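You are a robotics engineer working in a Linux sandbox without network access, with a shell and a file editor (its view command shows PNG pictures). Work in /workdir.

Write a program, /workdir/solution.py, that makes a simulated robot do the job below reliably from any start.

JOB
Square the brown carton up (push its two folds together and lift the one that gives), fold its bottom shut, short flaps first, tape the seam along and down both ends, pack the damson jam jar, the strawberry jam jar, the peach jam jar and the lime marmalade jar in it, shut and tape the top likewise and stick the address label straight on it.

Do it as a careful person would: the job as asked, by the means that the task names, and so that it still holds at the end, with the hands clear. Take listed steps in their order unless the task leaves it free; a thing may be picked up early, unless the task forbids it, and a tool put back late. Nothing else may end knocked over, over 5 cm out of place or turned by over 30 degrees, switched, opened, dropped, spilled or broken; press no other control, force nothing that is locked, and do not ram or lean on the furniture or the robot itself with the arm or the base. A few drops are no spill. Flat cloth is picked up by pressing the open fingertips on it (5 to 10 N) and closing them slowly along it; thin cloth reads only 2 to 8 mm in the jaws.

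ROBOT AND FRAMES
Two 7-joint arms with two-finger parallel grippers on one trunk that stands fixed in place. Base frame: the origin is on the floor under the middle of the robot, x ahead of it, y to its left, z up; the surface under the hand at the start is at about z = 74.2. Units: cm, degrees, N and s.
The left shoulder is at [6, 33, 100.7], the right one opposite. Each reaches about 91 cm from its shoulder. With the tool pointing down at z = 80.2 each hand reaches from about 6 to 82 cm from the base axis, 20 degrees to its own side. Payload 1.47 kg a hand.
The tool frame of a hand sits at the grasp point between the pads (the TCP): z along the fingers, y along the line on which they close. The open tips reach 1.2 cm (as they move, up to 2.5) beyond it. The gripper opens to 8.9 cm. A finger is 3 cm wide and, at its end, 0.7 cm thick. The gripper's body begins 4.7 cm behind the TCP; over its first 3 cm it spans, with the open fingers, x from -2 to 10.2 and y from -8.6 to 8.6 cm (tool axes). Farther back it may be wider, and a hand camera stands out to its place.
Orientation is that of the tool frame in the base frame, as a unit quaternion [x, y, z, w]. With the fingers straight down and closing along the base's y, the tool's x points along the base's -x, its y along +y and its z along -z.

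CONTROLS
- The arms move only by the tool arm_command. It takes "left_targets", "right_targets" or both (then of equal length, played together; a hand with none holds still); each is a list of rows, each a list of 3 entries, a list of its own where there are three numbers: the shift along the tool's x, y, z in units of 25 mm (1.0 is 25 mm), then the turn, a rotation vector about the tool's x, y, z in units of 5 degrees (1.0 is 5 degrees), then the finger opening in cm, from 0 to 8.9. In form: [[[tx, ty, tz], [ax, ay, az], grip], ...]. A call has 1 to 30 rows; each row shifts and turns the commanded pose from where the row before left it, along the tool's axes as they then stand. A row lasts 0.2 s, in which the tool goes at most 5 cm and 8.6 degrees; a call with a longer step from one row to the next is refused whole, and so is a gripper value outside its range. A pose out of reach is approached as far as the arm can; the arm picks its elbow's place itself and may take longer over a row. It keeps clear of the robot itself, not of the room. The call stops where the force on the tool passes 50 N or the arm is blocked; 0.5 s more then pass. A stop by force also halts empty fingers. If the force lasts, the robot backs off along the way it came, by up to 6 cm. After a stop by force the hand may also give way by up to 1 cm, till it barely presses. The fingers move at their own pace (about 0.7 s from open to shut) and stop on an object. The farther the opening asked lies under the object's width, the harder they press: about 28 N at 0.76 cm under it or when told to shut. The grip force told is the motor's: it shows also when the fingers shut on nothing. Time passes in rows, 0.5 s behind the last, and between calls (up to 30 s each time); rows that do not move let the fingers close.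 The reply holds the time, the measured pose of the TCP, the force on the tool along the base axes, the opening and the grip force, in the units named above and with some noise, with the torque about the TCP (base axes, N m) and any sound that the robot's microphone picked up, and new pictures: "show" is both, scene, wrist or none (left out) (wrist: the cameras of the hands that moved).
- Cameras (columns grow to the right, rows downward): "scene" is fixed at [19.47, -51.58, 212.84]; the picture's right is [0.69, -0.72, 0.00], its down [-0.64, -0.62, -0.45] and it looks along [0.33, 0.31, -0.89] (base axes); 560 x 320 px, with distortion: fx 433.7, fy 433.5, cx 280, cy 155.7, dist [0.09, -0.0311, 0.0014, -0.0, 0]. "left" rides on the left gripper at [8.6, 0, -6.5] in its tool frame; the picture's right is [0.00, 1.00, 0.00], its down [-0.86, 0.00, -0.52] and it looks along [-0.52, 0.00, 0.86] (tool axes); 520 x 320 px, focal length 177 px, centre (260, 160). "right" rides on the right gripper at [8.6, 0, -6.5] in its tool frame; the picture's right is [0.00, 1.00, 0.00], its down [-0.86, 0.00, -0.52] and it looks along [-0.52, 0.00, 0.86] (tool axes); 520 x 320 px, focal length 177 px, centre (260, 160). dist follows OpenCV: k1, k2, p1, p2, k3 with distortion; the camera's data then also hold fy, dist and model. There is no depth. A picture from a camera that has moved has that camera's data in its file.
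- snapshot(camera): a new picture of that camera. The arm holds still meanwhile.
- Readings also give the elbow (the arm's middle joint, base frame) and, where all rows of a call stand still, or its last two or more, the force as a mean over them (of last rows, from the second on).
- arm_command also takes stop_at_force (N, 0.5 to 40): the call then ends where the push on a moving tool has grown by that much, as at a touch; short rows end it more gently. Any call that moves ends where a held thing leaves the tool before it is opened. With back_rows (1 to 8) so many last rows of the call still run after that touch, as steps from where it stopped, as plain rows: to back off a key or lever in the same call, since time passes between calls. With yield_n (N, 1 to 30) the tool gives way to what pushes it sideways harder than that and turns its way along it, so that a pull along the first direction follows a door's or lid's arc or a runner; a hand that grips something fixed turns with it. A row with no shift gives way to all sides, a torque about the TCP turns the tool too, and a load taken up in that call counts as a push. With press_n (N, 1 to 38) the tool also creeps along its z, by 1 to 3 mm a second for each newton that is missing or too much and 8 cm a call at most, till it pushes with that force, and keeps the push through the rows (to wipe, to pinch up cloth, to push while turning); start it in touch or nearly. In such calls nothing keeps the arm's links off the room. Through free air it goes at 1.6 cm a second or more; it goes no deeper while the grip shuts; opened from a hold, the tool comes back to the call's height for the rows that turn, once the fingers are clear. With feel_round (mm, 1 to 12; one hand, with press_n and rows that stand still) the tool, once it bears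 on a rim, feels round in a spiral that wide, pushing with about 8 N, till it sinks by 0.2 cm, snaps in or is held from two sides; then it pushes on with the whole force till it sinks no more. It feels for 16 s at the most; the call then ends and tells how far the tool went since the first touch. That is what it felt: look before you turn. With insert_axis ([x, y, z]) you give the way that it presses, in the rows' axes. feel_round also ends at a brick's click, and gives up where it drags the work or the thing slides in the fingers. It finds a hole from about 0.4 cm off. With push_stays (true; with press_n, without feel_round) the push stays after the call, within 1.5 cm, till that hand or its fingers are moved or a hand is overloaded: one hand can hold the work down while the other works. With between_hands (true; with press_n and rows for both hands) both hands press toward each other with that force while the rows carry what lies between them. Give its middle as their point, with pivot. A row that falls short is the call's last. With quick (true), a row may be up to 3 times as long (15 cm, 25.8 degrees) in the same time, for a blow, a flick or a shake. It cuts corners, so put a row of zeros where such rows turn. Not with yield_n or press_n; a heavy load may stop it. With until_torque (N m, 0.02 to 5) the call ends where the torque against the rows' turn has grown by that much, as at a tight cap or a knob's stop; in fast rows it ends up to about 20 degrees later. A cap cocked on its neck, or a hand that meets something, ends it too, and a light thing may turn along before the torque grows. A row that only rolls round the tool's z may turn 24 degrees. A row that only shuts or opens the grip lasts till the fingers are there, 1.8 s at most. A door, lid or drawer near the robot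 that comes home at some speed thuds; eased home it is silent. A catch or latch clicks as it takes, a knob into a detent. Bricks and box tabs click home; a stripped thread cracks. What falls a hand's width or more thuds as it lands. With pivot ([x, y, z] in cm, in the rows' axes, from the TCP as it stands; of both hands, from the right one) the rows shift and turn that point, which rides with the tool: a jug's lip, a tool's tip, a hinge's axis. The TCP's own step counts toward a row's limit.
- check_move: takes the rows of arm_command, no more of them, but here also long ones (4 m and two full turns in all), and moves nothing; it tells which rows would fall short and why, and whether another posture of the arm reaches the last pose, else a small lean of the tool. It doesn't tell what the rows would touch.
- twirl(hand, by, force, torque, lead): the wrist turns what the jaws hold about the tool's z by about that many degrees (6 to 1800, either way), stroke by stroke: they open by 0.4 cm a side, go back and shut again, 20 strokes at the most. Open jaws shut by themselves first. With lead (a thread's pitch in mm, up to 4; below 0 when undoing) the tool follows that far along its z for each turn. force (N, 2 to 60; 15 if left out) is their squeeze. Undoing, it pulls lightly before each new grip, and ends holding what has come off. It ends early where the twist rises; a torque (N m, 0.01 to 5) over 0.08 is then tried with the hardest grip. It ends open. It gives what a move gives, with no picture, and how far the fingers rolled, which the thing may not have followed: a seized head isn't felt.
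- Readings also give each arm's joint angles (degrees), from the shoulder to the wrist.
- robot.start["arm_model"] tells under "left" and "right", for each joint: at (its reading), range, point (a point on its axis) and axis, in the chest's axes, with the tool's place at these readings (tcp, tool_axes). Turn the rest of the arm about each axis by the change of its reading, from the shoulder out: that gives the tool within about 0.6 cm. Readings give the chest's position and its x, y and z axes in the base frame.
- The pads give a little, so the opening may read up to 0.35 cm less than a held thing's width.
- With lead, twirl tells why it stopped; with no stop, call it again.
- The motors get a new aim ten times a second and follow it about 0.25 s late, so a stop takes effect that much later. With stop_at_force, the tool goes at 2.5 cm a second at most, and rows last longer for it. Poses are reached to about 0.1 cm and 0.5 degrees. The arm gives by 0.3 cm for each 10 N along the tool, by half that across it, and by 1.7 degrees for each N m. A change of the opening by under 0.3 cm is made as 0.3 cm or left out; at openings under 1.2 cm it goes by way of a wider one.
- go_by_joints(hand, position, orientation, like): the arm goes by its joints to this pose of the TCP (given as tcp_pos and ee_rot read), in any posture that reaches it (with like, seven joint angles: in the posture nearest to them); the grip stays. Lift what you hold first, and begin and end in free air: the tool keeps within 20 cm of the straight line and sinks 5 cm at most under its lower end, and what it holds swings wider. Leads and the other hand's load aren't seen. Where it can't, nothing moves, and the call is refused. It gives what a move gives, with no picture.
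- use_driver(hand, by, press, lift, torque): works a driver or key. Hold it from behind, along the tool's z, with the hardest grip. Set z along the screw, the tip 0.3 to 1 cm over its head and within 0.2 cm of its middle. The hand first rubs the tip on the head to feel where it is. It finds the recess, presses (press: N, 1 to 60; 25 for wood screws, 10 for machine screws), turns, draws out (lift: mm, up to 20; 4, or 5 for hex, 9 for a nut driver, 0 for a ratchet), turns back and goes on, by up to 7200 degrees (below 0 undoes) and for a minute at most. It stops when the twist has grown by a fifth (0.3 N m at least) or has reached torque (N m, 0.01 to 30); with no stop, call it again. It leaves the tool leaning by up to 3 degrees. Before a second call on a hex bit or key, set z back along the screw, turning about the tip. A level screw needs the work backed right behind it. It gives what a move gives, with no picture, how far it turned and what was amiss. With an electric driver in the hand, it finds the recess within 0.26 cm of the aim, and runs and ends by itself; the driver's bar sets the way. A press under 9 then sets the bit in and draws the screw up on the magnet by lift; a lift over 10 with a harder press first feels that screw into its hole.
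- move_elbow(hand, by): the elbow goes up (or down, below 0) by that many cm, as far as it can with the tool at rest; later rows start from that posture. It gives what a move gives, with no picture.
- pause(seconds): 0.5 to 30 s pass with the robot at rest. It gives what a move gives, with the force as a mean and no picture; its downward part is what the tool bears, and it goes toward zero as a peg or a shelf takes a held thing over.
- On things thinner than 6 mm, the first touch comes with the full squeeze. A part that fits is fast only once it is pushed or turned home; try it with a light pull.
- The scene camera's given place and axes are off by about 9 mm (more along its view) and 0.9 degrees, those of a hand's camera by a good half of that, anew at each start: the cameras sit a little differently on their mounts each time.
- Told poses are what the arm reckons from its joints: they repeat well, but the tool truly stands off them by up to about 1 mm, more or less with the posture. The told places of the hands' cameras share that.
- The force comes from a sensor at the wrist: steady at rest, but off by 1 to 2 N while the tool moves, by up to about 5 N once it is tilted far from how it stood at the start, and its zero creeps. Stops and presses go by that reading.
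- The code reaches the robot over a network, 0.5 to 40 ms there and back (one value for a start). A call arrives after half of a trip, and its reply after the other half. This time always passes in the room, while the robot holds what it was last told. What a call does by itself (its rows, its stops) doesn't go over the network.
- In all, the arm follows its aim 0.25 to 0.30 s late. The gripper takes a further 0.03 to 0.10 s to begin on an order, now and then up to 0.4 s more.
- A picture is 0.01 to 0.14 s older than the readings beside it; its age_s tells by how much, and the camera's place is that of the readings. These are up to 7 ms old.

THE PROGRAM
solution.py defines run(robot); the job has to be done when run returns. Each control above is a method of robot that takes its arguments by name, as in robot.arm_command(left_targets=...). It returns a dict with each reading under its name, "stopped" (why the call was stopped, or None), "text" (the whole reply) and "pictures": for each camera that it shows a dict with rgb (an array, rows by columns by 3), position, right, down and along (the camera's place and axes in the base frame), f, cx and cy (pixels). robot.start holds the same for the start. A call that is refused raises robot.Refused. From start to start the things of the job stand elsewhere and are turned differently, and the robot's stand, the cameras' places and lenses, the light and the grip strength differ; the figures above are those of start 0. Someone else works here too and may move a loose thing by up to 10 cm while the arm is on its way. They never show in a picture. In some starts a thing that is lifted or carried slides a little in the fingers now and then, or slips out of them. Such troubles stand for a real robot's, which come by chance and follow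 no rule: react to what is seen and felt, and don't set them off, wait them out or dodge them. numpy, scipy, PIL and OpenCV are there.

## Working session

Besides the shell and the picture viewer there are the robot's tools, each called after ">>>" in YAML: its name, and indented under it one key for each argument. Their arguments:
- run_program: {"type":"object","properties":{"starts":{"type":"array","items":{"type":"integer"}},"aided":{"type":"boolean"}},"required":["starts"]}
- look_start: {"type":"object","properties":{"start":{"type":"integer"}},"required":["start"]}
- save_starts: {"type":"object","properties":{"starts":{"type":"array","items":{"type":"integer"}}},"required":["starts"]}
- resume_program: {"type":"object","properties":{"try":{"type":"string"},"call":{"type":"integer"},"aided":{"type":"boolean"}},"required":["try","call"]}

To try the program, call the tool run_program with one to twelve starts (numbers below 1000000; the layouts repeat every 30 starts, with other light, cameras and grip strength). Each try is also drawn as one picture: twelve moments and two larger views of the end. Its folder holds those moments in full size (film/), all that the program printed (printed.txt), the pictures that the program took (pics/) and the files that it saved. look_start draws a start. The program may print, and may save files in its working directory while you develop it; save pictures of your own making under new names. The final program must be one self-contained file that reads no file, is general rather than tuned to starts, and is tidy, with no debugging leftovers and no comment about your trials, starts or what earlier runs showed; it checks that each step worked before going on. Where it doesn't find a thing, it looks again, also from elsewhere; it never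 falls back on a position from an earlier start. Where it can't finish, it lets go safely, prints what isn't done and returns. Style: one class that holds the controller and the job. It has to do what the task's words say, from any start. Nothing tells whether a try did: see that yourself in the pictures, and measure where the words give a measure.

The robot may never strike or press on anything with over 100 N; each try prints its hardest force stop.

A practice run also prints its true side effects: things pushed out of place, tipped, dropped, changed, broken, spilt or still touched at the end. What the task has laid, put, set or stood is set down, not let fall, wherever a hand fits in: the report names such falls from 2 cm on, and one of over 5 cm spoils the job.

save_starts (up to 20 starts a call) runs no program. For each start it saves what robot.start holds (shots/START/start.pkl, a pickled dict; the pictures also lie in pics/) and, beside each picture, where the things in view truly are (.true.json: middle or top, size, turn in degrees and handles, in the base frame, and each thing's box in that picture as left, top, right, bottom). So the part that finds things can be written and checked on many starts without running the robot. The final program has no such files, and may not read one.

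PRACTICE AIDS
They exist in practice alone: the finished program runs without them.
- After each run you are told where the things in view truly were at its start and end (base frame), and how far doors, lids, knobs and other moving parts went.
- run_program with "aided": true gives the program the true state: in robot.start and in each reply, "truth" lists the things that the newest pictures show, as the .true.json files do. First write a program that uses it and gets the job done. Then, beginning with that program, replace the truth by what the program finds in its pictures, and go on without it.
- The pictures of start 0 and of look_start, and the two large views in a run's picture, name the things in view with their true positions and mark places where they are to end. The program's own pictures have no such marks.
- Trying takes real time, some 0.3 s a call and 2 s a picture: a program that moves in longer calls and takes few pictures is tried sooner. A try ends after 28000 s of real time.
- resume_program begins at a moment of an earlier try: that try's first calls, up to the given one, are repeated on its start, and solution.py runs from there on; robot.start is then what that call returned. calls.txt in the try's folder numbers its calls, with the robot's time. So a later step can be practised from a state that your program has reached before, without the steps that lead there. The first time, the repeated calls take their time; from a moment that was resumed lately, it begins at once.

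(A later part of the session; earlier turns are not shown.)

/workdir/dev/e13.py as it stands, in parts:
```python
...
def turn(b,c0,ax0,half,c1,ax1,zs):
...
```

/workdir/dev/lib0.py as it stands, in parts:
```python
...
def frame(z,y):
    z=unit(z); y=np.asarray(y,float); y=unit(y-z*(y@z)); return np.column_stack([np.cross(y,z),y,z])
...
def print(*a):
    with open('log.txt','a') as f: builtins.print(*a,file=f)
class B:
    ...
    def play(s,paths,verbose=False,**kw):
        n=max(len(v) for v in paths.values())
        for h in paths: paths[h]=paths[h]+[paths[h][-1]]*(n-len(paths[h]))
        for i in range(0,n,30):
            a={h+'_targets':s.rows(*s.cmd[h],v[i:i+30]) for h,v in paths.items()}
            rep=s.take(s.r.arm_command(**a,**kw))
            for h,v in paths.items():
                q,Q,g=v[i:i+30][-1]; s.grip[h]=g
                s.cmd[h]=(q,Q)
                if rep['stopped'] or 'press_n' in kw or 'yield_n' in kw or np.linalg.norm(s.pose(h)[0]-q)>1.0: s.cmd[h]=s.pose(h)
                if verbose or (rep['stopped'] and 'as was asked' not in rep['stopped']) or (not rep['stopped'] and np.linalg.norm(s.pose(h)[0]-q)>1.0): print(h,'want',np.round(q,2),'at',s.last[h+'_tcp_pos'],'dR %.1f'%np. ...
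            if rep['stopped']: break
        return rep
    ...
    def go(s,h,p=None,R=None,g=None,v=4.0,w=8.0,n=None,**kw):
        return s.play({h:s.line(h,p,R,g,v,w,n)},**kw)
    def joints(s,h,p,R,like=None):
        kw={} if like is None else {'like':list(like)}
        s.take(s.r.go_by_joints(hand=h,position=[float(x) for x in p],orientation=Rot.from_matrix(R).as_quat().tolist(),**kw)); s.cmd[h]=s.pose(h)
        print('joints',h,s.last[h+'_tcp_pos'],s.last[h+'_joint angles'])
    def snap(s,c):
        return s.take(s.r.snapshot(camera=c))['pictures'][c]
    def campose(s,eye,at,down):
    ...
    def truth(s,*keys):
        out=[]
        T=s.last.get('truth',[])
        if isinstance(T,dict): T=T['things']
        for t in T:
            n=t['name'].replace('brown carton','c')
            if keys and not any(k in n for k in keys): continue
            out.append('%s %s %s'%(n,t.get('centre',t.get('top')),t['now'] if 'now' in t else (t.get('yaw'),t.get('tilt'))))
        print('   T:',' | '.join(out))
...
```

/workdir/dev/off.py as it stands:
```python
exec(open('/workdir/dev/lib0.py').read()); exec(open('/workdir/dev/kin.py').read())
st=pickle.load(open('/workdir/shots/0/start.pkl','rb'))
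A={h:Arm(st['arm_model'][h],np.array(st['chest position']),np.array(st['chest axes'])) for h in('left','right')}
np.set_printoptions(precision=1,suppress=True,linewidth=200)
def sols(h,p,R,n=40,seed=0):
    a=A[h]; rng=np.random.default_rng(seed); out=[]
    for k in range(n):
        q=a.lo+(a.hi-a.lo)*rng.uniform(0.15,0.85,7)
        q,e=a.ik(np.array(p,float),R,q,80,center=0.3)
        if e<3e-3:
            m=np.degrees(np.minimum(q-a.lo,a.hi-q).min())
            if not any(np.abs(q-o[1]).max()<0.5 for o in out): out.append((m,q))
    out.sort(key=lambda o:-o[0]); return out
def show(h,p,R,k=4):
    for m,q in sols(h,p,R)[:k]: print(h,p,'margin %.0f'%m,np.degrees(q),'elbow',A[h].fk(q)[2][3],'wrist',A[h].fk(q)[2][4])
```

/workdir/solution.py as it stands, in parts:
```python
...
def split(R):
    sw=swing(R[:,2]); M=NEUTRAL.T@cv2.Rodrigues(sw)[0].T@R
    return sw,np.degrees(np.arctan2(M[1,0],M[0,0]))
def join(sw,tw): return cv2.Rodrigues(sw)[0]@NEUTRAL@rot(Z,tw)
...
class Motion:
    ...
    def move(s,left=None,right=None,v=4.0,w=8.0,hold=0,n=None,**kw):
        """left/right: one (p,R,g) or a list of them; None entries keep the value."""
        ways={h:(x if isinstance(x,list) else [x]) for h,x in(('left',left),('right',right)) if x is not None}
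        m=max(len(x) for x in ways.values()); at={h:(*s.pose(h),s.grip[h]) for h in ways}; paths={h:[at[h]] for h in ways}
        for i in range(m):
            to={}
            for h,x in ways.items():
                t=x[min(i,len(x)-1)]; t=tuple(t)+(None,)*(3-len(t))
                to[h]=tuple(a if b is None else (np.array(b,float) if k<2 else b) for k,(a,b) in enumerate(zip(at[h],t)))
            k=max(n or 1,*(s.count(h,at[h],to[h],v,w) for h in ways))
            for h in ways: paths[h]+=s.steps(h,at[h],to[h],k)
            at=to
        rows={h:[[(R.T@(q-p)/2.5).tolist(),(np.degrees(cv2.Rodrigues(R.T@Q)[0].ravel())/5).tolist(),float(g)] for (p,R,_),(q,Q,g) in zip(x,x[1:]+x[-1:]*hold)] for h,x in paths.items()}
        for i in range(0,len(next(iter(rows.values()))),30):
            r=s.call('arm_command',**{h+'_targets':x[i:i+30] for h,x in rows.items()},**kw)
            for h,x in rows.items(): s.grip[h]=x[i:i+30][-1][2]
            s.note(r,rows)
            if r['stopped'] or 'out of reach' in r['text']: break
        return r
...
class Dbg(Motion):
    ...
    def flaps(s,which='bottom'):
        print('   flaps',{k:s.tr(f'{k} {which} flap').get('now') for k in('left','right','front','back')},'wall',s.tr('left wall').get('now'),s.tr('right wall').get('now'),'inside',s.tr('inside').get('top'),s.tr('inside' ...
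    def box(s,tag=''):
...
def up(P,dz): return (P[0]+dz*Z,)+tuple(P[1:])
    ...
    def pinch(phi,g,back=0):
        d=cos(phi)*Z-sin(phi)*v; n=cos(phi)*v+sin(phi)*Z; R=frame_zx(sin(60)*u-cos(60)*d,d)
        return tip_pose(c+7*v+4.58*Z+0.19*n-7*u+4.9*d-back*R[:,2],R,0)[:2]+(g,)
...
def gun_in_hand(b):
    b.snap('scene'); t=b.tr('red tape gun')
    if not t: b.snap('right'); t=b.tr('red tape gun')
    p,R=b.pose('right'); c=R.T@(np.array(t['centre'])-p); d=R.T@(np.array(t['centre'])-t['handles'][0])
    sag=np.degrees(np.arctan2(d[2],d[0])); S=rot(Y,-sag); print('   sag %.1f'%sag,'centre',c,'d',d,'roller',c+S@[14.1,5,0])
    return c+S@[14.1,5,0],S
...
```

```bash
cd /workdir
mkdir -p dev/old; mv dev/e*.py dev/lib0.py dev/off.py dev/old/ ; cat > dev/p0_head.py <<'E'
"""Square up a flat carton, tape its bottom, pack four jars, tape its top and stick the label on.

Units are cm, degrees and N in the robot's base frame. A pose is (TCP position, tool axes, finger opening).
The carton's frame: u runs along its length from its left end to its right end, v across it away from the
robot; s, t and h are distances along u, v and upward from the middle of its walls.
"""
import cv2
import numpy as np
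from scipy.spatial.transform import Rotation

X, Y, Z = np.eye(3)
HANDS = ('left', 'right')
SIDE = {'left': 1, 'right': -1}

# The robot.
SHOULDER = {'left': np.array([6, 33, 100.7]), 'right': np.array([6, -33, 100.7])}
CAMERA_PLACE = np.array([8.6, 0, -6.5])
CAMERA_AXES = np.array([[0, 1, 0], [-0.856, 0, -0.517], [-0.517, 0, 0.856]]).T
DOWN = np.diag([1.0, -1.0, -1.0])  # fingers down, camera on the far side
REST = {'left': np.array([40.0, 24, 112]), 'right': np.array([46.0, -36, 114])}
REST_JOINTS = {'left': [0, -10, 0, 110, 0, 80, 10], 'right': [0, -5, 0, 110, 0, 80, 0]}

# The carton. Heights are from the middle of its walls.
HALF_LENGTH, HALF_WIDTH, FLAP, CARD = 10.0, 7.0, 7.0, 0.38
SHORT_HINGE, LONG_HINGE, LID = 4.2, 4.58, 4.96
FLAT_HALF_LENGTH = 17.2
MAT_TOP = 74.2
MIDDLE_HEIGHT = {'flat': 0.55, 'lying': 7.38, 'on flaps': 11.58, 'upright': 4.96}

# The tape gun, from the middle of its outline: along it toward the roller, and across it toward the roll.
GUN_GRIP, GUN_ROLLER, GUN_ROLL = np.array([-4.0, -1.74, 0]), np.array([14.1, -5.0, 0]), np.array([4.1, 0.95, 0])
GUN_HEIGHT, ROLLER_RADIUS = 76.9, 1.2

JARS = ('damson jam jar', 'strawberry jam jar', 'peach jam jar', 'lime marmalade jar')
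JAR_RADIUS, JAR_HEIGHT, TABLE_TOP = 2.5, 6.2, 74.0
LABEL_HALF_SIZE, LABEL_HEIGHT = np.array([5.7, 4.6]), 81.5


def sin(degrees):
    return np.sin(np.radians(degrees))


def cos(degrees):
    return np.cos(np.radians(degrees))


def unit(vector):
    return np.asarray(vector, float) / np.linalg.norm(vector)


def heading(degrees):
    return np.array([cos(degrees), sin(degrees), 0.0])


def bearing(vector):
    return np.degrees(np.arctan2(vector[1], vector[0]))


def turned(axis, degrees):
    return cv2.Rodrigues(unit(axis) * np.radians(degrees))[0]


def turn_vector(matrix):
    return np.degrees(cv2.Rodrigues(matrix)[0].ravel())


def tool_axes(fingers, camera):
    """Tool axes with the fingers along one direction and the camera's side toward another."""
    z = unit(fingers)
    x = unit(camera - z * (camera @ z))
    return np.column_stack([x, np.cross(z, x), z])


def leaning(toward, tilt, camera):
    """Tool axes with the fingers down and the wrist leaning toward a level direction."""
    return tool_axes(-sin(tilt) * unit(toward) - cos(tilt) * Z, camera)


def finger_reach(opening):
    """How far the fingertips stand beyond the TCP."""
    return 1.2 + 1.3 * np.sqrt(max(0.0, 1 - (opening / 8.9) ** 2.2))


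def by_tips(tips, axes, opening=0.0):
    return tips - finger_reach(opening) * axes[:, 2], axes, opening


def moved(pose, shift):
    return (pose[0] + shift, *pose[1:])


def swing_and_twist(hand, axes):
    """Tool axes as a swing of the fingers from straight down and a twist about them, within the wrist's range."""
    across = np.cross(-Z, axes[:, 2])
    size = np.linalg.norm(across)
    swing = across / size * np.arctan2(size, -axes[2, 2]) if size > 1e-9 else np.zeros(3)
    rest = DOWN @ cv2.Rodrigues(swing)[0].T @ axes
    twist = bearing(rest[:, 0])
    return swing, twist + 360 * SIDE[hand] * (twist * SIDE[hand] < -172)


def reach_left_over(hand, pose):
    """How much farther the arm could stretch at this pose."""
    arm = pose[0] - 24.7 * pose[1][:, 2] - SHOULDER[hand]
    along = unit(arm) @ pose[1][:, 2]
    return np.sqrt(64.9 ** 2 - (7.6 * along) ** 2) + 7.6 * np.sqrt(1 - along ** 2) - np.linalg.norm(arm)

E
cat > dev/p1_motion.py <<'E'

class CartonPacker:
    def __init__(self, robot):
        self.robot = robot
        self.reading = dict(robot.start)
        self.aim = {hand: (*self.pose(hand), 0.0 if self.reading[hand + '_finger_force'] > 10
                           else min(8.9, self.opening(hand))) for hand in HANDS}
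        self.mat = self.gun_home = self.roller = self.gun_axes = None
        self.middle, self.u, self.v = np.zeros(3), -Y, X

    # ---------------------------------------------------------------- readings and motion

    def call(self, control, **arguments):
        reply = getattr(self.robot, control)(**arguments)
        self.reading.update(reply)
        return reply

    def pose(self, hand):
        return (np.array(self.reading[hand + '_tcp_pos'], float),
                Rotation.from_quat(self.reading[hand + '_ee_rot']).as_matrix())

    def opening(self, hand):
        return self.reading[hand + '_gripper_width']

    def force(self, hand):
        return np.array(self.reading[hand + '_contact_force'], float)

    def tips(self, hand):
        position, axes = self.pose(hand)
        return position + finger_reach(min(8.9, self.opening(hand))) * axes[:, 2]

    def path(self, ways, step, turn, rows, on):
        """The poses, row by row, that take each hand through its waypoints."""
        paths = {hand: [self.aim[hand] if on else (*self.pose(hand), self.aim[hand][2])] for hand in ways}
        for index in range(max(map(len, ways.values()))):
            legs, count = {}, rows
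            for hand, way in ways.items():
                start, given = paths[hand][-1], (*way[min(index, len(way) - 1)], None, None)
                end = [old if new is None else new for old, new in zip(start, given)]
                (swing0, twist0), (swing1, twist1) = (swing_and_twist(hand, pose[1]) for pose in (start, end))
                degrees = np.degrees(np.linalg.norm(swing1 - swing0)) + abs(twist1 - twist0)
                if degrees < 40:
                    degrees = 1.05 * np.linalg.norm(turn_vector(start[1].T @ end[1]))
                count = max(count, int(np.ceil(max(np.linalg.norm(end[0] - start[0]) / step, degrees / turn))))
                legs[hand] = np.r_[start[0], swing0, twist0], np.r_[end[0], swing1, twist1], end[2]
            for hand, (first, last, opening) in legs.items():
                for row in np.linspace(first, last, count + 1)[1:]:
                    paths[hand].append((row[:3], cv2.Rodrigues(row[3:6])[0] @ DOWN @ turned(Z, row[6]), opening))
        return paths

    @staticmethod
    def rows_of(path):
        return [[(axes.T @ (end - start) / 2.5).tolist(), (turn_vector(axes.T @ end_axes) / 5).tolist(), float(opening)]
                for (start, axes, _), (end, end_axes, opening) in zip(path, path[1:])]

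    def move(self, left=None, right=None, step=4.5, turn=8.4, rows=1, hold=0, on=False, **options):
        """Take the hands through poses; a part left out or None stays. Tells whether they got there.

        The way starts from the measured pose, or with `on` from the last aim, which keeps a push as it is.
        """
        ways = {hand: way if isinstance(way, list) else [way]
                for hand, way in zip(HANDS, (left, right)) if way is not None}
        paths = {hand: path + path[-1:] * hold for hand, path in self.path(ways, step, turn, rows, on).items()}
        for first in range(0, len(next(iter(paths.values()))) - 1, 30):
            parts = {hand: path[first:first + 31] for hand, path in paths.items()}
            reply = self.call('arm_command', **{hand + '_targets': self.rows_of(part) for hand, part in parts.items()},
                              **options)
            cut_short = bool(reply['stopped']) or 'out of reach' in reply['text']
            for hand, part in parts.items():
                self.aim[hand] = (*self.pose(hand), part[-1][2]) if cut_short or 'press_n' in options else part[-1]
            if cut_short:
                return False
        return True

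    def shift(self, hand, by, **options):
        start = self.aim[hand] if options.get('on') else self.pose(hand)
        return self.move(**{hand: (start[0] + by,)}, **options)

    def grip(self, hand, opening):
        self.move(**{hand: (None, None, opening)}, on=True)
        return self.opening(hand)

    def bear(self, hand, direction, force, free, travel=2.0):
        """Feel along a direction till the hand pushes that much harder than with the reading `free`."""
        for _ in range(12):
            missing = force + (self.force(hand) - free) @ direction
            if abs(missing) < max(0.8, 0.1 * force):
                return True
            step = np.clip(missing / 12, -0.5, 0.7)
            travel -= step
            if travel < 0:
                break
            self.shift(hand, step * direction, step=0.5, hold=2, on=True)
        return False

    def rest(self, hand):
        """Bring an empty hand to its resting place, with the elbow up."""
        self.call('go_by_joints', hand=hand, position=REST[hand].tolist(), like=REST_JOINTS[hand],
                  orientation=Rotation.from_matrix(DOWN).as_quat().tolist())
        self.aim[hand] = (*self.pose(hand), self.aim[hand][2])

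    def need(self, condition, trouble):
        if not condition:
            raise RuntimeError(trouble)

    def mark(self, tag):
        pass

E
cat > dev/p3_box.py <<'E'
    # ---------------------------------------------------------------- places

    def at(self, s, t, h):
        return self.middle + s * self.u + t * self.v + h * Z

    def set_carton(self, place, u, state):
        self.middle = np.array([place[0], place[1], MAT_TOP + MIDDLE_HEIGHT[state]])
        self.u, self.v = u, np.cross(Z, u)

    def turning_place(self):
        """Where both hands reach the carton's ends all through a turn."""
        return np.array([np.clip(57, self.mat[0] - 7, self.mat[0] + 1), min(self.mat[1] + 7, -13), 0])

    def working_place(self):
        """Place and direction of the carton that suit the left hand's hold and the right hand's pass with the gun."""
        x = np.clip(59, self.mat[0] - 6.5, self.mat[0] + 3)
        place = np.array([x, max(self.mat[1] - 4, x - 94.5), 0])
        return place, heading(bearing(place - SHOULDER['right']) - 66)

    # ---------------------------------------------------------------- squaring up and turning

    def lay_out(self):
        """Slide the flat carton, under two fingertips, to where both hands can get at its folds."""
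        goal = np.array([np.clip(57, self.mat[0] - 7, self.mat[0] - 1), self.mat[1] - 3.7, self.middle[2]])
        for _ in range(4):
            if np.linalg.norm(self.middle - goal) < 1.3 and abs(bearing(self.v)) < 3:
                return
            touch = by_tips(self.at(0, 0, 0), leaning(X, 0, self.v), 7)
            self.move(right=[moved(touch, 12 * Z), moved(touch, 2 * Z)])
            self.move(right=moved(touch, -Z), stop_at_force=4)
            self.move(right=(np.r_[goal[:2], self.pose('right')[0][2]], DOWN), step=1, turn=3, press_n=6)
            self.shift('right', 6 * Z)
            self.mark('dragged')
            self.set_carton(goal, -Y, 'flat')
            self.find_carton('flat')
        self.need(np.linalg.norm(self.middle - goal) < 3, 'the flat carton would not slide into place')

    def square_up(self):
        """Push the folds together, lift the right one, and fold the walls over till they stay square."""
        u, v = self.u, self.v

        def left_axes(tilt):
            return turned(u, -np.interp(tilt, [8, 40], [25, 15])) @ leaning(-u, tilt, v)

        def squeeze(force, rows, lift=0.0):
            self.move(left=(None,), right=(self.pose('right')[0] + lift * Z,), rows=rows, press_n=force,
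                      between_hands=True)

        start = {hand: by_tips(self.at(-SIDE[hand] * (FLAT_HALF_LENGTH + 1.7), 0, 0.9), axes)
                 for hand, axes in (('left', left_axes(8)), ('right', leaning(-u, 3, v)))}
        self.move(**{hand: [moved(pose, 14 * Z), pose] for hand, pose in start.items()})
        for hand in HANDS:
            self.shift(hand, -3 * Z, stop_at_force=3)
            self.shift(hand, 0.1 * Z)
        self.mark('floor')
        squeeze(12, 8)
        squeeze(12, 4, lift=1)
        squeeze(22, 5)
        squeeze(22, 8, lift=3)
        self.mark('lifted')
        squeeze(7, 8)
        self.mark('eased')
        stop = self.tips('left')
        hinge = stop + (2 * HALF_LENGTH + 0.9) * u
        hinge[2] = MAT_TOP + CARD
        first = np.degrees(np.arcsin((self.tips('right')[2] + 0.75 - hinge[2]) / (2 * HALF_WIDTH)))

        def slide(angle):
            return u * np.interp(angle, [25, 70], [0, 7])

        def on_fold(angle, off=0.0):
            axes = leaning(u, np.interp(angle, [20, 60, 85, 135], [-3, 10, 5, -30]), v)
            fold = hinge + slide(angle) + (2 * HALF_WIDTH + off) * (cos(angle) * u + sin(angle) * Z)
            return by_tips(fold + 0.95 * axes[:, 1] + np.interp(angle, [20, 50], [0.75, 1.4]) * axes[:, 2], axes)

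        angles = np.linspace(first, 86, 13)[1:]
        self.move(left=[by_tips(stop + slide(a), left_axes(np.interp(a, [35, 85], [8, 40]))) for a in angles],
                  right=[on_fold(a) for a in angles])
        self.mark('arc')
        self.move(left=[(self.pose('left')[0] - 3 * u + 14 * Z,), (self.pose('left')[0] - 14 * u + 24 * Z,)])
        self.move(right=[on_fold(a) for a in np.linspace(90, 131, 11)], on=True)
        self.mark('over')
        self.call('pause', seconds=8)
        way = [on_fold(*step) for step in ((126, 0.6), (122, 1), (118, 1.4), (114, 1.8), (110, 2.4), (106, 3.2))]
        self.move(right=way + [moved(way[-1], 3 * u + 10 * Z)], on=True)
        self.mark('released')
        self.set_carton(hinge + slide(90) - (HALF_LENGTH + 1.5) * u, u, 'lying')
        self.find_carton('lying')

    def turn_carton(self, hold, state, carry):
        """Take the carton between the hands and turn it a quarter, its near side going up.

        `hold` is the (t, h) of the points on its ends, and `carry` how high they are carried.
        """
        def clamp(point, u, roll, gap):
            v = np.cross(Z, u)
            out, poses = cos(roll) * Z + sin(roll) * v, {}
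            for hand in HANDS:
                axes = tool_axes(SIDE[hand] * cos(40) * u - sin(40) * out, cos(roll) * v - sin(roll) * Z)
                pad = 0.7 * axes[:, 1] * np.sign(axes[:, 1] @ out)
                poses[hand] = by_tips(point - SIDE[hand] * gap * u - pad, axes)
            return poses

        def both(poses, **options):
            return self.move(**{hand: [pose[hand] for pose in poses] for hand in HANDS}, **options)

        point, u, half = self.at(0, *hold), self.u, HALF_LENGTH + CARD
        both([clamp(point + 14 * Z, u, -70, half + 4), clamp(point, u, -70, half + 2.5)])
        both([clamp(point, u, -70, half + 0.3)], step=0.6)
        self.move(left=(None,), right=(None,), rows=8, press_n=10, between_hands=True)
        self.mark('clamped')
        slack = [self.pose(hand)[0] - pose[0] for hand, pose in clamp(point, u, -70, half).items()]
        point, half = point + (slack[0] + slack[1]) / 2, half + (slack[1] - slack[0]) @ u / 2
        self.set_carton(self.turning_place(), -Y, state)
        end = self.at(0, hold[1], -hold[0])
        way = [clamp(np.r_[(point + (end - point) * f)[:2], MAT_TOP + carry], unit(u + (self.u - u) * f), 90 * f - 70, half)
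               for f in np.linspace(0, 1, 13)]
        both(way, step=2, press_n=10, between_hands=True)
        self.mark('turned')
        both([clamp(end + 0.3 * Z, self.u, 20, half)], step=2, press_n=10, between_hands=True)
        both([clamp(end - 0.4 * Z, self.u, 20, half)], step=0.3)
        self.mark('down')
        both([clamp(end, self.u, 20, half + 3)], step=0.8)
        both([clamp(end + 16 * Z - 5 * X, self.u, 0, half + 4)])
        for hand in HANDS:
            self.rest(hand)

    def swivel(self, state):
        """Drag the open carton by its near long flap to the working place."""
        place, u = self.working_place()
        start, first = self.middle, self.u

        def on_flap(f, lift, opening):
            along = unit(first + (u - first) * f)
            middle = np.r_[(start + (place - start) * f)[:2], start[2]]
            tips = middle - (HALF_WIDTH + CARD / 2) * np.cross(Z, along) + (7.6 + lift) * Z
            return by_tips(tips, leaning(X, 0, along))[:2] + (opening,)

        self.move(right=[on_flap(0, 9, 4), on_flap(0, 0, 4)])
        self.grip('right', 0)
        self.mark('pinched')
        self.move(right=[on_flap(f, 0, 0) for f in np.linspace(0, 1, 9)], step=1.5, turn=5)
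        self.grip('right', 4)
        self.shift('right', 9 * Z)
        self.set_carton(place, u, state)
        self.find_carton(state)

    # ---------------------------------------------------------------- flaps

    @staticmethod
    def against_flap(hinge, out, axes, angle, radius):
        """Shut fingers on a flap that stands `angle` from upright, to fold it away from the side `out`."""
        along, face = cos(angle) * Z - sin(angle) * out, cos(angle) * out + sin(angle) * Z
        flat = np.degrees(np.arctan2(-axes[2, 2], -axes[:, 2] @ out))
        radius = min(5.6, radius + 1.5 * (1 - cos(angle - flat)) * np.sign(flat - angle))
        return by_tips(hinge + radius * along + face * (CARD + 1.5 * abs(face @ axes[:, 0]) + 0.7 * abs(face @ axes[:, 1])),
                       axes)

    def pinching_flap(self, side, angle, opening, back=0.0):
        """The left hand on the left end of the far (1) or near (-1) long flap."""
        out = side * self.v
        along, face = cos(angle) * Z - sin(angle) * out, cos(angle) * out + sin(angle) * Z
        axes = tool_axes(sin(60) * self.u - cos(60) * along, along)
        tips = self.at(-7, side * HALF_WIDTH, LONG_HINGE) + CARD / 2 * face + 4.9 * along
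        return by_tips(tips - back * axes[:, 2], axes)[:2] + (opening,)

    def fold_short_flaps(self, over):
        """Fold both short flaps in at once, and so far that they stay low when let go."""
        u = self.u
        axes = {'left': leaning(-u, 40, u), 'right': leaning(u, 0, u)}

        def way(hand, angles):
            hinge = self.at(-SIDE[hand] * HALF_LENGTH, 0, SHORT_HINGE)
            return [self.against_flap(hinge, -SIDE[hand] * u, axes[hand], angle, 4.6) for angle in angles]

        self.move(**{hand: [moved(way(hand, [-18])[0], 10 * Z)] + way(hand, [-18]) for hand in HANDS})
        self.mark('short ready')
        self.move(**{hand: way(hand, np.linspace(0, over, 9)) for hand in HANDS}, step=1.2)
        self.mark('short over')
        self.call('pause', seconds=20)
        self.move(**{hand: way(hand, over - np.arange(15, 61, 15)) for hand in HANDS}, step=1.5, on=True)
        self.move(left=(self.pose('left')[0] + 10 * Z - 8 * u + 6 * self.v,), right=(self.pose('right')[0] + 8 * Z,))
        self.mark('short released')

    def fold_long_flaps(self, splay):
        """Fold the long flaps over the short ones; the left hand ends holding all four down."""
        u, v = self.u, self.v

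        def on_short_flaps(height, opening):
            return by_tips(self.at(0, -2.4, LONG_HINGE + height), leaning(u, 0, -v), opening)

        def on_near_flap(s, angle):
            return self.against_flap(self.at(s, -HALF_WIDTH, LONG_HINGE), -v, leaning(-v, 25, -v), angle, 4.9)

        def on_long_flaps(angle):
            axes = leaning(-u, 50, Z)
            t, h = HALF_WIDTH - 5.2 * sin(angle) + CARD * cos(angle), LONG_HINGE + 5.2 * cos(angle) + CARD * sin(angle)
            return by_tips(self.at(-6, 0, h) + 1.5 * axes[:, 0], axes, min(8.9, 2 * t))

        ready = self.pinching_flap(1, -splay, 4, back=7)
        self.move(left=[moved(ready, 5 * Z), ready], right=[on_short_flaps(10, 8.9), on_short_flaps(4.5, 8.9)])
        self.move(right=[on_short_flaps(3, 8.9), on_short_flaps(1.5, 8.2), on_short_flaps(-0.4, 7.6)], step=1)
        self.mark('shorts held')
        self.move(left=self.pinching_flap(1, -splay, 4), step=2)
        self.grip('left', 0)
        self.mark('pinched')
        self.move(left=[self.pinching_flap(1, angle, 0) for angle in np.linspace(-splay, 56, 9)[1:]], turn=5)
        self.mark('far flap')
        self.move(right=on_short_flaps(2, 7.6), step=1)
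        ready = on_near_flap(-2, -20 - splay)
        self.move(right=[on_short_flaps(10, 7.6), moved(ready, 8 * Z), ready])
        self.mark('near ready')
        self.move(right=[on_near_flap(-2, angle) for angle in np.arange(75, -splay - 1, -15)[::-1]], step=1.2)
        self.mark('near flap')
        self.move(right=[on_near_flap(-2, angle) for angle in (60, 45, 25)]
                  + [on_near_flap(4.5, angle) for angle in (25, 45, 60, 75, 90, 96)], step=1.5, on=True)
        self.mark('near held')
        self.move(left=[self.pinching_flap(1, angle, 0) for angle in (48, 40, 30)], turn=5, on=True)
        self.grip('left', 2.5)
        self.move(left=self.pinching_flap(1, 30, 2.5, back=6), step=2)
        self.move(left=[moved(on_long_flaps(20), 4 * Z), on_long_flaps(20)])
        free = self.force('left')
        self.mark('over')
        self.move(left=[on_long_flaps(angle) for angle in (30, 45, 60, 75, 90, 93)], step=0.6, hold=2)
        self.mark('hold')
        self.shift('right', 12 * Z - 10 * v)
        self.bear('left', -Z, 18, free)
        self.mark('shut')

    def splay_long_flaps(self):
        """Bend the long flaps outward to make room for the gripper."""
        def on_far_flap(angle):
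            hinge = self.at(1, HALF_WIDTH + CARD, LONG_HINGE)
            return self.against_flap(hinge, -self.v, leaning(-self.v, 25, self.v), angle, 4.9)

        ready = self.pinching_flap(-1, 0, 4, back=7)
        self.move(left=[moved(ready, 5 * Z), ready], right=[moved(on_far_flap(-18), 9 * Z), on_far_flap(-18)])
        self.move(left=self.pinching_flap(-1, 0, 4), step=2)
        self.grip('left', 0)
        self.mark('splay pinched')
        angles = np.linspace(0, 75, 7)
        self.move(left=[self.pinching_flap(-1, -a, 0) for a in angles], right=[on_far_flap(a) for a in angles],
                  step=1.2, turn=5)
        self.mark('splayed')
        self.call('pause', seconds=3)
        angles = (60, 45, 30)
        self.move(left=[self.pinching_flap(-1, -a, 0) for a in angles], right=[on_far_flap(a - 5) for a in angles],
                  step=1.5, turn=5, on=True)
        self.grip('left', 3)
        self.move(left=[self.pinching_flap(-1, -30, 3, back=7), moved(self.pinching_flap(-1, -30, 3, back=7), 12 * Z)],
                  right=(self.pose('right')[0] + 10 * Z - 2 * self.v,))
        self.rest('left')
        self.find_carton('upright', splay=30)

E
cat > dev/p4_tape.py <<'E'
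    # ---------------------------------------------------------------- taping

    def holding_gun(self, s, h, tilt):
        """The right hand's pose with the roller at s along the seam, h above the lid, and the handle tilted ahead."""
        axes = tool_axes(self.v, sin(tilt) * self.u - cos(tilt) * Z) @ self.gun_axes.T
        return self.at(s, 0, LID + h) - axes @ self.roller, axes, 0.0

    def on_gun(self, lift, opening):
        middle, yaw = self.gun_home
        return middle + turned(Z, yaw) @ GUN_GRIP + lift * Z, turned(Z, yaw) @ DOWN, opening

    def take_gun(self):
        self.rest('right')
        self.find_gun()
        self.move(right=self.on_gun(5, 6.5))
        self.move(right=self.on_gun(0, 6.5), step=1.5)
        self.grip('right', 0)
        self.mark('gun gripped')
        self.move(right=[self.on_gun(10, 0), (self.on_gun(26, 0)[0], tool_axes(self.v, self.u))])
        self.find_gun_in_hand()
        self.mark('gun level')

    def put_gun_back(self):
        self.move(right=[(self.on_gun(26, 0)[0], tool_axes(self.v, self.u)), self.on_gun(10, 0), self.on_gun(2.5, 0)])
        self.move(right=self.on_gun(0, 0), step=0.7, hold=2)
        self.mark('gun down')
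        self.grip('right', 6.5)
        self.shift('right', 14 * Z)

    def tape_seam(self):
        """Roll the tape up the right end, along the seam and down the left end, and cut it there."""
        u, v, gun = self.u, self.v, self.holding_gun
        end = HALF_LENGTH + CARD + ROLLER_RADIUS
        self.move(right=[moved(gun(end + 3, 8, 45), -12 * v), moved(gun(end + 3, 5, 3), -8 * v), gun(end + 2, 4, 3)], turn=6)
        self.move(right=[gun(end + 1.5, -5.5, 3), gun(end + 0.6, -5.5, 3)], step=2, hold=2)
        free = self.force('right')
        self.bear('right', -u, 5, free)
        self.mark('on far wall')
        wall = (self.aim['right'][0] - gun(0, -5.5, 3)[0]) @ u
        self.move(right=[gun(wall, 0, 3)] + [gun(wall - 1 + cos(a), sin(a), 3 + a / 6) for a in (30, 60, 90)]
                  + [gun(wall - 2.5, 1, 18)], step=0.5, turn=3, hold=2, on=True)
        self.bear('right', -Z, 9, free)
        self.mark('on top')
        top = 1 + (self.aim['right'][0] - gun(wall - 2.5, 1, 18)[0]) @ Z
        self.move(right=gun(2.5, top, 18), step=0.7, on=True)
        self.mark('half way')
        axes = leaning(v - u, 55, Z)
        anchor = by_tips(self.at(1, 1, LID) + 1.5 * axes[:, 0], axes)
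        start = self.pose('left')[0]
        self.move(left=[(start + 3 * Z - 3 * u,), (start + 3 * Z - 3 * u + 12 * v,), moved(anchor, 3 * Z - 7 * u + 12 * v)], step=3)
        self.move(right=gun(-8.5, top, 50), step=0.7, turn=4, hold=2, on=True)
        self.mark('near edge')
        self.move(left=[moved(anchor, 3 * Z), moved(anchor, 0.2 * Z)], step=2, hold=2)
        self.bear('left', -Z, 18, self.force('left'))
        self.mark('anchored')
        wall = wall - 2 * end + 0.6
        self.move(right=[gun(wall + 1, top, 52)] + [gun(wall + 1 - sin(a), 0.9 * cos(a), 52 + a / 15) for a in (30, 60, 90)]
                  + [gun(wall, -1.5, 58)], step=0.4, turn=3, hold=2, on=True)
        self.mark('over edge')
        self.bear('right', u, 5, free)
        self.mark('on near wall')
        wall += (self.aim['right'][0] - gun(wall, -1.5, 58)[0]) @ u
        self.move(right=gun(wall, -6.7, 56), step=0.5, hold=2, on=True)
        self.mark('down near wall')
        for tilt in (50, 46, 43, 40, 37):
            self.move(right=gun(wall, -6.7, tilt), turn=2, hold=2, on=True)
            self.mark('cut %d' % tilt)
        self.move(right=[gun(wall - 3, -6.7, 40), gun(wall - 4, 2, 45)], step=1, hold=2, on=True)
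        self.mark('cut')
        self.move(left=[moved(anchor, 4 * Z), moved(anchor, 10 * Z - 7 * u + 12 * v)])
        self.move(right=[gun(wall - 2, 6, 60), moved(gun(0, 10, 80), -14 * v)])

E
cat > dev/p6_run.py <<'E'
    # ---------------------------------------------------------------- the job

    def shut_and_tape(self, over, splay):
        self.fold_short_flaps(over)
        self.fold_long_flaps(splay)
        self.take_gun()
        self.tape_seam()
        self.put_gun_back()

E
cat > dev/truth.py <<'E'
import builtins, pickle
np.set_printoptions(precision=2,suppress=True,linewidth=200)
def log(*a):
    with open('log.txt','a') as f: builtins.print(*a,file=f)
def r1(v): return '['+','.join('%.1f'%x for x in v)+']'
class Dev(CartonPacker):
    ncall=0; verbose=True; shots=0
    def call(s,name,**kw):
        s.ncall+=1; r=super().call(name,**kw)
        if (r['stopped'] and 'as was asked' not in r['stopped']) or 'out of reach' in r['text']:
            log('  !!',s.ncall,(r['stopped'] or '')[:110],[l[:210] for l in r['text'].split('\n') if 'out of reach' in l],[[int(x) for x in s.reading[h+'_joint angles']] for h in HANDS])
        snd=[l for l in r['text'].split('\n') if 'ound' in l or 'heard' in l or 'microphone' in l]
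        if snd: log('  ~~',s.ncall,snd)
        return r
    def T(s):
        T=s.reading.get('truth',[]); T=T['things'] if isinstance(T,dict) else T
        return {t['name'].replace('brown carton ',''):t for t in T}
    def mark(s,tag):
        B=np.array([s.u,s.v,Z]); out=[s.ncall,tag]
        for h in HANDS:
            out+=[h[0].upper()+r1(B@(s.tips(h)-s.middle)),'F'+r1(B@s.force(h)),'w%.1f'%s.opening(h),str([int(x) for x in s.reading[h+'_joint angles']]).replace(' ','')]
        if s.roller is not None and s.opening('right')>1.5 and s.aim['right'][2]==0:
            p,R=s.pose('right'); out+=['roller'+r1(B@(p+R@s.roller-s.at(0,0,LID)))]
        log(*out)
        if s.verbose and tag in s.peek: s.state()
    peek=()
    def state(s,cam='scene'):
        s.call('snapshot',camera=cam); T=s.T(); B=np.array([s.u,s.v,Z])
        nm=lambda n:''.join(w[:2] if w in('back','bottom') else w[0] for w in n.split() if w!='flap')
        log('     ',' '.join(f"{nm(n)}={t['now']}" for n,t in T.items() if 'now' in t),'|',*[nm(n)+r1(B@(np.array(t['centre'])-s.middle)) for n,t in T.items() if n.endswith(('wall','carton')) or ' jar' in n and np.linalg.norm(np.array(t['centre'])-s.middle)<12],T.get('inside',{}).get('yaw'))
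    def keep(s,cam,tag,**more):
        pic=s.call('snapshot',camera=cam)['pictures'][cam]; s.shots+=1
        pickle.dump(dict(pic=pic,truth=s.T(),tag=tag,cam=cam,pose=s.pose(cam) if cam!='scene' else None,w=s.opening(cam) if cam!='scene' else None,box=(s.middle,s.u),**more),open('k%03d_%s.pkl'%(s.ncall,tag.replace(' ','_')),'wb')); return s.T()
    def eye(s,hand,place,down=-X,ahead=14):
        al=cos(ahead)*-Z+sin(ahead)*down; d=unit(down-al*(down@al)); U,_,Vt=np.linalg.svd(np.column_stack([np.cross(d,al),d,al])@CAMERA_AXES.T); R=U@Vt
        s.move(**{hand:(place-R@CAMERA_PLACE,R,8.9)})
    def find_carton(s,state,splay=0,move=True):
        top={'flat':12,'lying':7.4,'on flaps':11.6,'upright':11.6}[state]
        if move: s.eye('right',s.at(0,0,top+22))
        T=s.keep('right','box '+state)
        if not('left wall' in T and 'right wall' in T): T={**s.keep('scene','scene'),**T}
        if not('left wall' in T and 'right wall' in T): T={**s.keep('left','left'),**T}
        old=s.middle,s.u
        if state=='flat':
            t=T['inside']; u=heading(t['yaw']); c=np.array(t['top'])+4*np.cross(Z,u)+7*u
        elif 'left wall' in T and 'right wall' in T:
            l,r=np.array(T['left wall']['centre']),np.array(T['right wall']['centre']); c=(l+r)/2; u=unit((r-l)*[1,1,0])
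        else:
            t=T['inside']; u=heading(t['yaw']); c=np.array(t['top'])+(4*np.cross(Z,u)*(1 if abs(t['top'][2]-81.6)<1 and (np.array(t['top'])-s.middle)@s.v<0 else -1) if state=='lying' else 0); log('   (from inside)')
        if u@s.u<0: u=-u
        s.set_carton(c,u,state); log(s.ncall,'found',state,r1(c),'%.1f'%bearing(u),'off',r1(s.middle-old[0]),'%.1f'%(bearing(u)-bearing(old[1])),' '.join(f"{n.split()[0]}={t['now']}" for n,t in T.items() if n.endswith('wall')))
    def survey(s):
        for h in HANDS: s.rest(h)
        s.eye('right',np.array([60,-24,122.])); T=s.keep('right','survey')
        P=s.reading['pictures']['right']; im=P['rgb'].astype(float); m=(im[...,1]>1.25*im[...,0])&(im[...,1]>0.95*im[...,2])
        yy,xx=np.nonzero(cv2.morphologyEx(m.astype(np.uint8),cv2.MORPH_OPEN,np.ones((3,3),np.uint8)))
        d=np.array(P['along'])+np.outer((xx-P['cx'])/P['f'],P['right'])+np.outer((yy-P['cy'])/P['f'],P['down']); q=P['position']+d*((MAT_TOP-P['position'][2])/d[:,2:])
        q=q[np.abs(q-np.median(q,0)).max(1)<40]; lo,hi=np.percentile(q,[0.5,99.5],axis=0); s.mat=(lo+hi)/2; log('mat',r1(s.mat),r1(hi-lo))
        t=T['inside']; u=heading(t['yaw']); s.set_carton(np.array(t['top'])+4*np.cross(Z,u)+7*u,u,'flat'); s.find_carton('flat')
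    def find_gun(s):
        if s.gun_home is None: s.gun_home=(np.array([s.mat[0]+2,s.mat[1]-30,GUN_HEIGHT]),0)
        for k in range(2):
            s.move(right=s.on_gun(16,6.5)); t=s.keep('right','gun')['red tape gun']
            d=np.array(t['centre'])-t['handles'][0]; new=np.r_[t['centre'][:2],GUN_HEIGHT],bearing(d)-np.degrees(np.arctan2(1.74,9.39)); near=np.linalg.norm(new[0]-s.gun_home[0])<2; s.gun_home=new
            if near: break
        log('gun',r1(s.gun_home[0]),'%.1f'%s.gun_home[1],t['yaw'])
    def find_gun_in_hand(s):
        t=s.keep('right','in hand').get('red tape gun') or s.keep('scene','scene').get('red tape gun')
        p,R=s.pose('right'); c=R.T@(np.array(t['centre'])-p); d=R.T@(np.array(t['centre'])-t['handles'][0])
        sag=np.degrees(np.arctan2(d[2],d[0])); s.gun_axes=turned(Y,-sag); s.roller=c+s.gun_axes@[14.1,5,0]; log('   sag %.1f'%sag,'roller',s.roller)
E
cat > dev/b.sh <<'E'
#!/bin/bash
cd /workdir; cat dev/p[0-9]_*.py dev/truth.py "$@" > solution.py; python3 -m py_compile solution.py
E
cat > dev/x1.py <<'E'
def run(robot):
    b=Dev(robot); b.peek=('lifted','arc','released','down','short released','far flap','shut','cut')
    b.survey(); b.lay_out(); b.square_up(); b.turn_carton((0,1.4),'on flaps',15.8); b.find_carton('on flaps'); b.swivel('on flaps')
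    b.shut_and_tape(118,0); b.rest('left'); b.find_carton('on flaps')
E
dev/b.sh dev/x1.py
```

```text
(no output)
```

>>> run_program:
  starts: [0]
  aided: true

```text
start 0: the program ran to its end; ended at 298 s after 145 calls; force stops 1, the hardest at 50 N; side effects: none; picture: runs/038_start0/film.png
truly, at the start (base frame, cm): brown carton middle [60.0, -11.0, 74.4], turned -90.0 degrees; damson jam jar middle [53.1, 16.0, 77.1], turned -117.0 degrees; brown carton inside top [56.0, -11.0, 81.5], turned -90.0 degrees; strawberry jam jar middle [47.0, 5.7, 77.2], turned 133.0 degrees; peach jam jar middle [49.5, 25.4, 77.1], turned 138.0 degrees; lime marmalade jar middle [63.3, 19.9, 77.1], turned 174.0 degrees; address label middle [71.0, 13.0, 81.5], turned -90.0 degrees; brown carton left bottom flap middle [52.3, -8.0, 75.0], turned to 0.0 degrees (shut 90.0, open 0.0); brown carton front bottom flap middle [51.9, -11.0, 74.4], turned to 0.0 degrees (shut 90.0, open 0.0); brown carton back bottom flap middle [51.9, -25.0, 75.3], turned to 0.0 degrees (shut 90.0, open 0.0); brown carton left wall middle [60.0, -8.0, 75.0], turned to 2.0 degrees (shut 90.0, open 0.0); brown carton back wall middle [60.0, -25.0, 75.3], turned to 178.0 degrees (shut 90.0, open 0.0); brown carton left top flap middle [67.7, -8.0, 75.0], turned to 0.0 degrees (shut 90.0, open 0.0); brown carton front top flap middle [68.1, -11.0, 74.4], turned to 0.0 degrees (shut 90.0, open 0.0); brown carton back top flap middle [68.1, -25.0, 75.3], turned to 0.0 degrees (shut 90.0, open 0.0)
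truly, at the end (base frame, cm): damson jam jar middle [53.1, 16.0, 77.1], turned -117.0 degrees; brown carton inside top [53.2, 1.9, 81.5], turned -90.0 degrees; strawberry jam jar middle [46.1, 14.1, 77.1], turned 117.0 degrees; peach jam jar middle [49.2, 26.6, 77.1], turned 137.0 degrees; lime marmalade jar middle [63.3, 19.9, 77.1], turned 174.0 degrees; address label middle [72.5, 16.9, 81.5], turned -106.0 degrees; brown carton left bottom flap middle [49.4, 4.9, 75.0], turned to -0.2 degrees (shut 90.0, open 0.0); brown carton front bottom flap middle [49.0, 1.9, 74.4], turned to 0.1 degrees (shut 90.0, open 0.0); brown carton left wall middle [57.1, 4.9, 75.0], turned to 2.0 degrees (shut 90.0, open 0.0); brown carton back bottom flap middle [49.1, -12.1, 75.2], turned to 0.1 degrees (shut 90.0, open 0.0); brown carton back wall middle [57.2, -12.1, 75.3], turned to 178.0 degrees (shut 90.0, open 0.0); brown carton left top flap middle [64.9, 4.9, 75.1], turned to -1.0 degrees (shut 90.0, open 0.0); brown carton front top flap middle [65.3, 1.9, 74.4], turned to 0.5 degrees (shut 90.0, open 0.0); brown carton back top flap middle [65.3, -12.1, 75.2], turned to 0.1 degrees (shut 90.0, open 0.0)
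truly, parts that move: brown carton left bottom flap turns from 90 (shut) to 0 (open) degrees: 0 at the start, -0.2 to 0 on the way, -0.2 at the end; brown carton front bottom flap turns from 90 (shut) to 0 (open) degrees: 0 at the start, 0 to 0.1 on the way, 0.1 at the end; brown carton back bottom flap turns from 90 (shut) to 0 (open) degrees: 0 at the start, 0 to 0.1 on the way, 0.1 at the end; brown carton left wall turns from 90 (shut) to 0 (open) degrees: 2 at the start, 2 to 5.5 on the way, 2 at the end; brown carton back wall turns from 90 (shut) to 0 (open) degrees: 178 at the start, 174.5 to 178 on the way, 178 at the end; brown carton left top flap turns from 90 (shut) to 0 (open) degrees: 0 at the start, -1.3 to 0 on the way, -1 at the end; brown carton front top flap turns from 90 (shut) to 0 (open) degrees: 0 at the start, 0 to 1.5 on the way, 0.5 at the end; brown carton back top flap turns from 90 (shut) to 0 (open) degrees: 0 at the start, 0 to 0.1 on the way, 0.1 at the end
```

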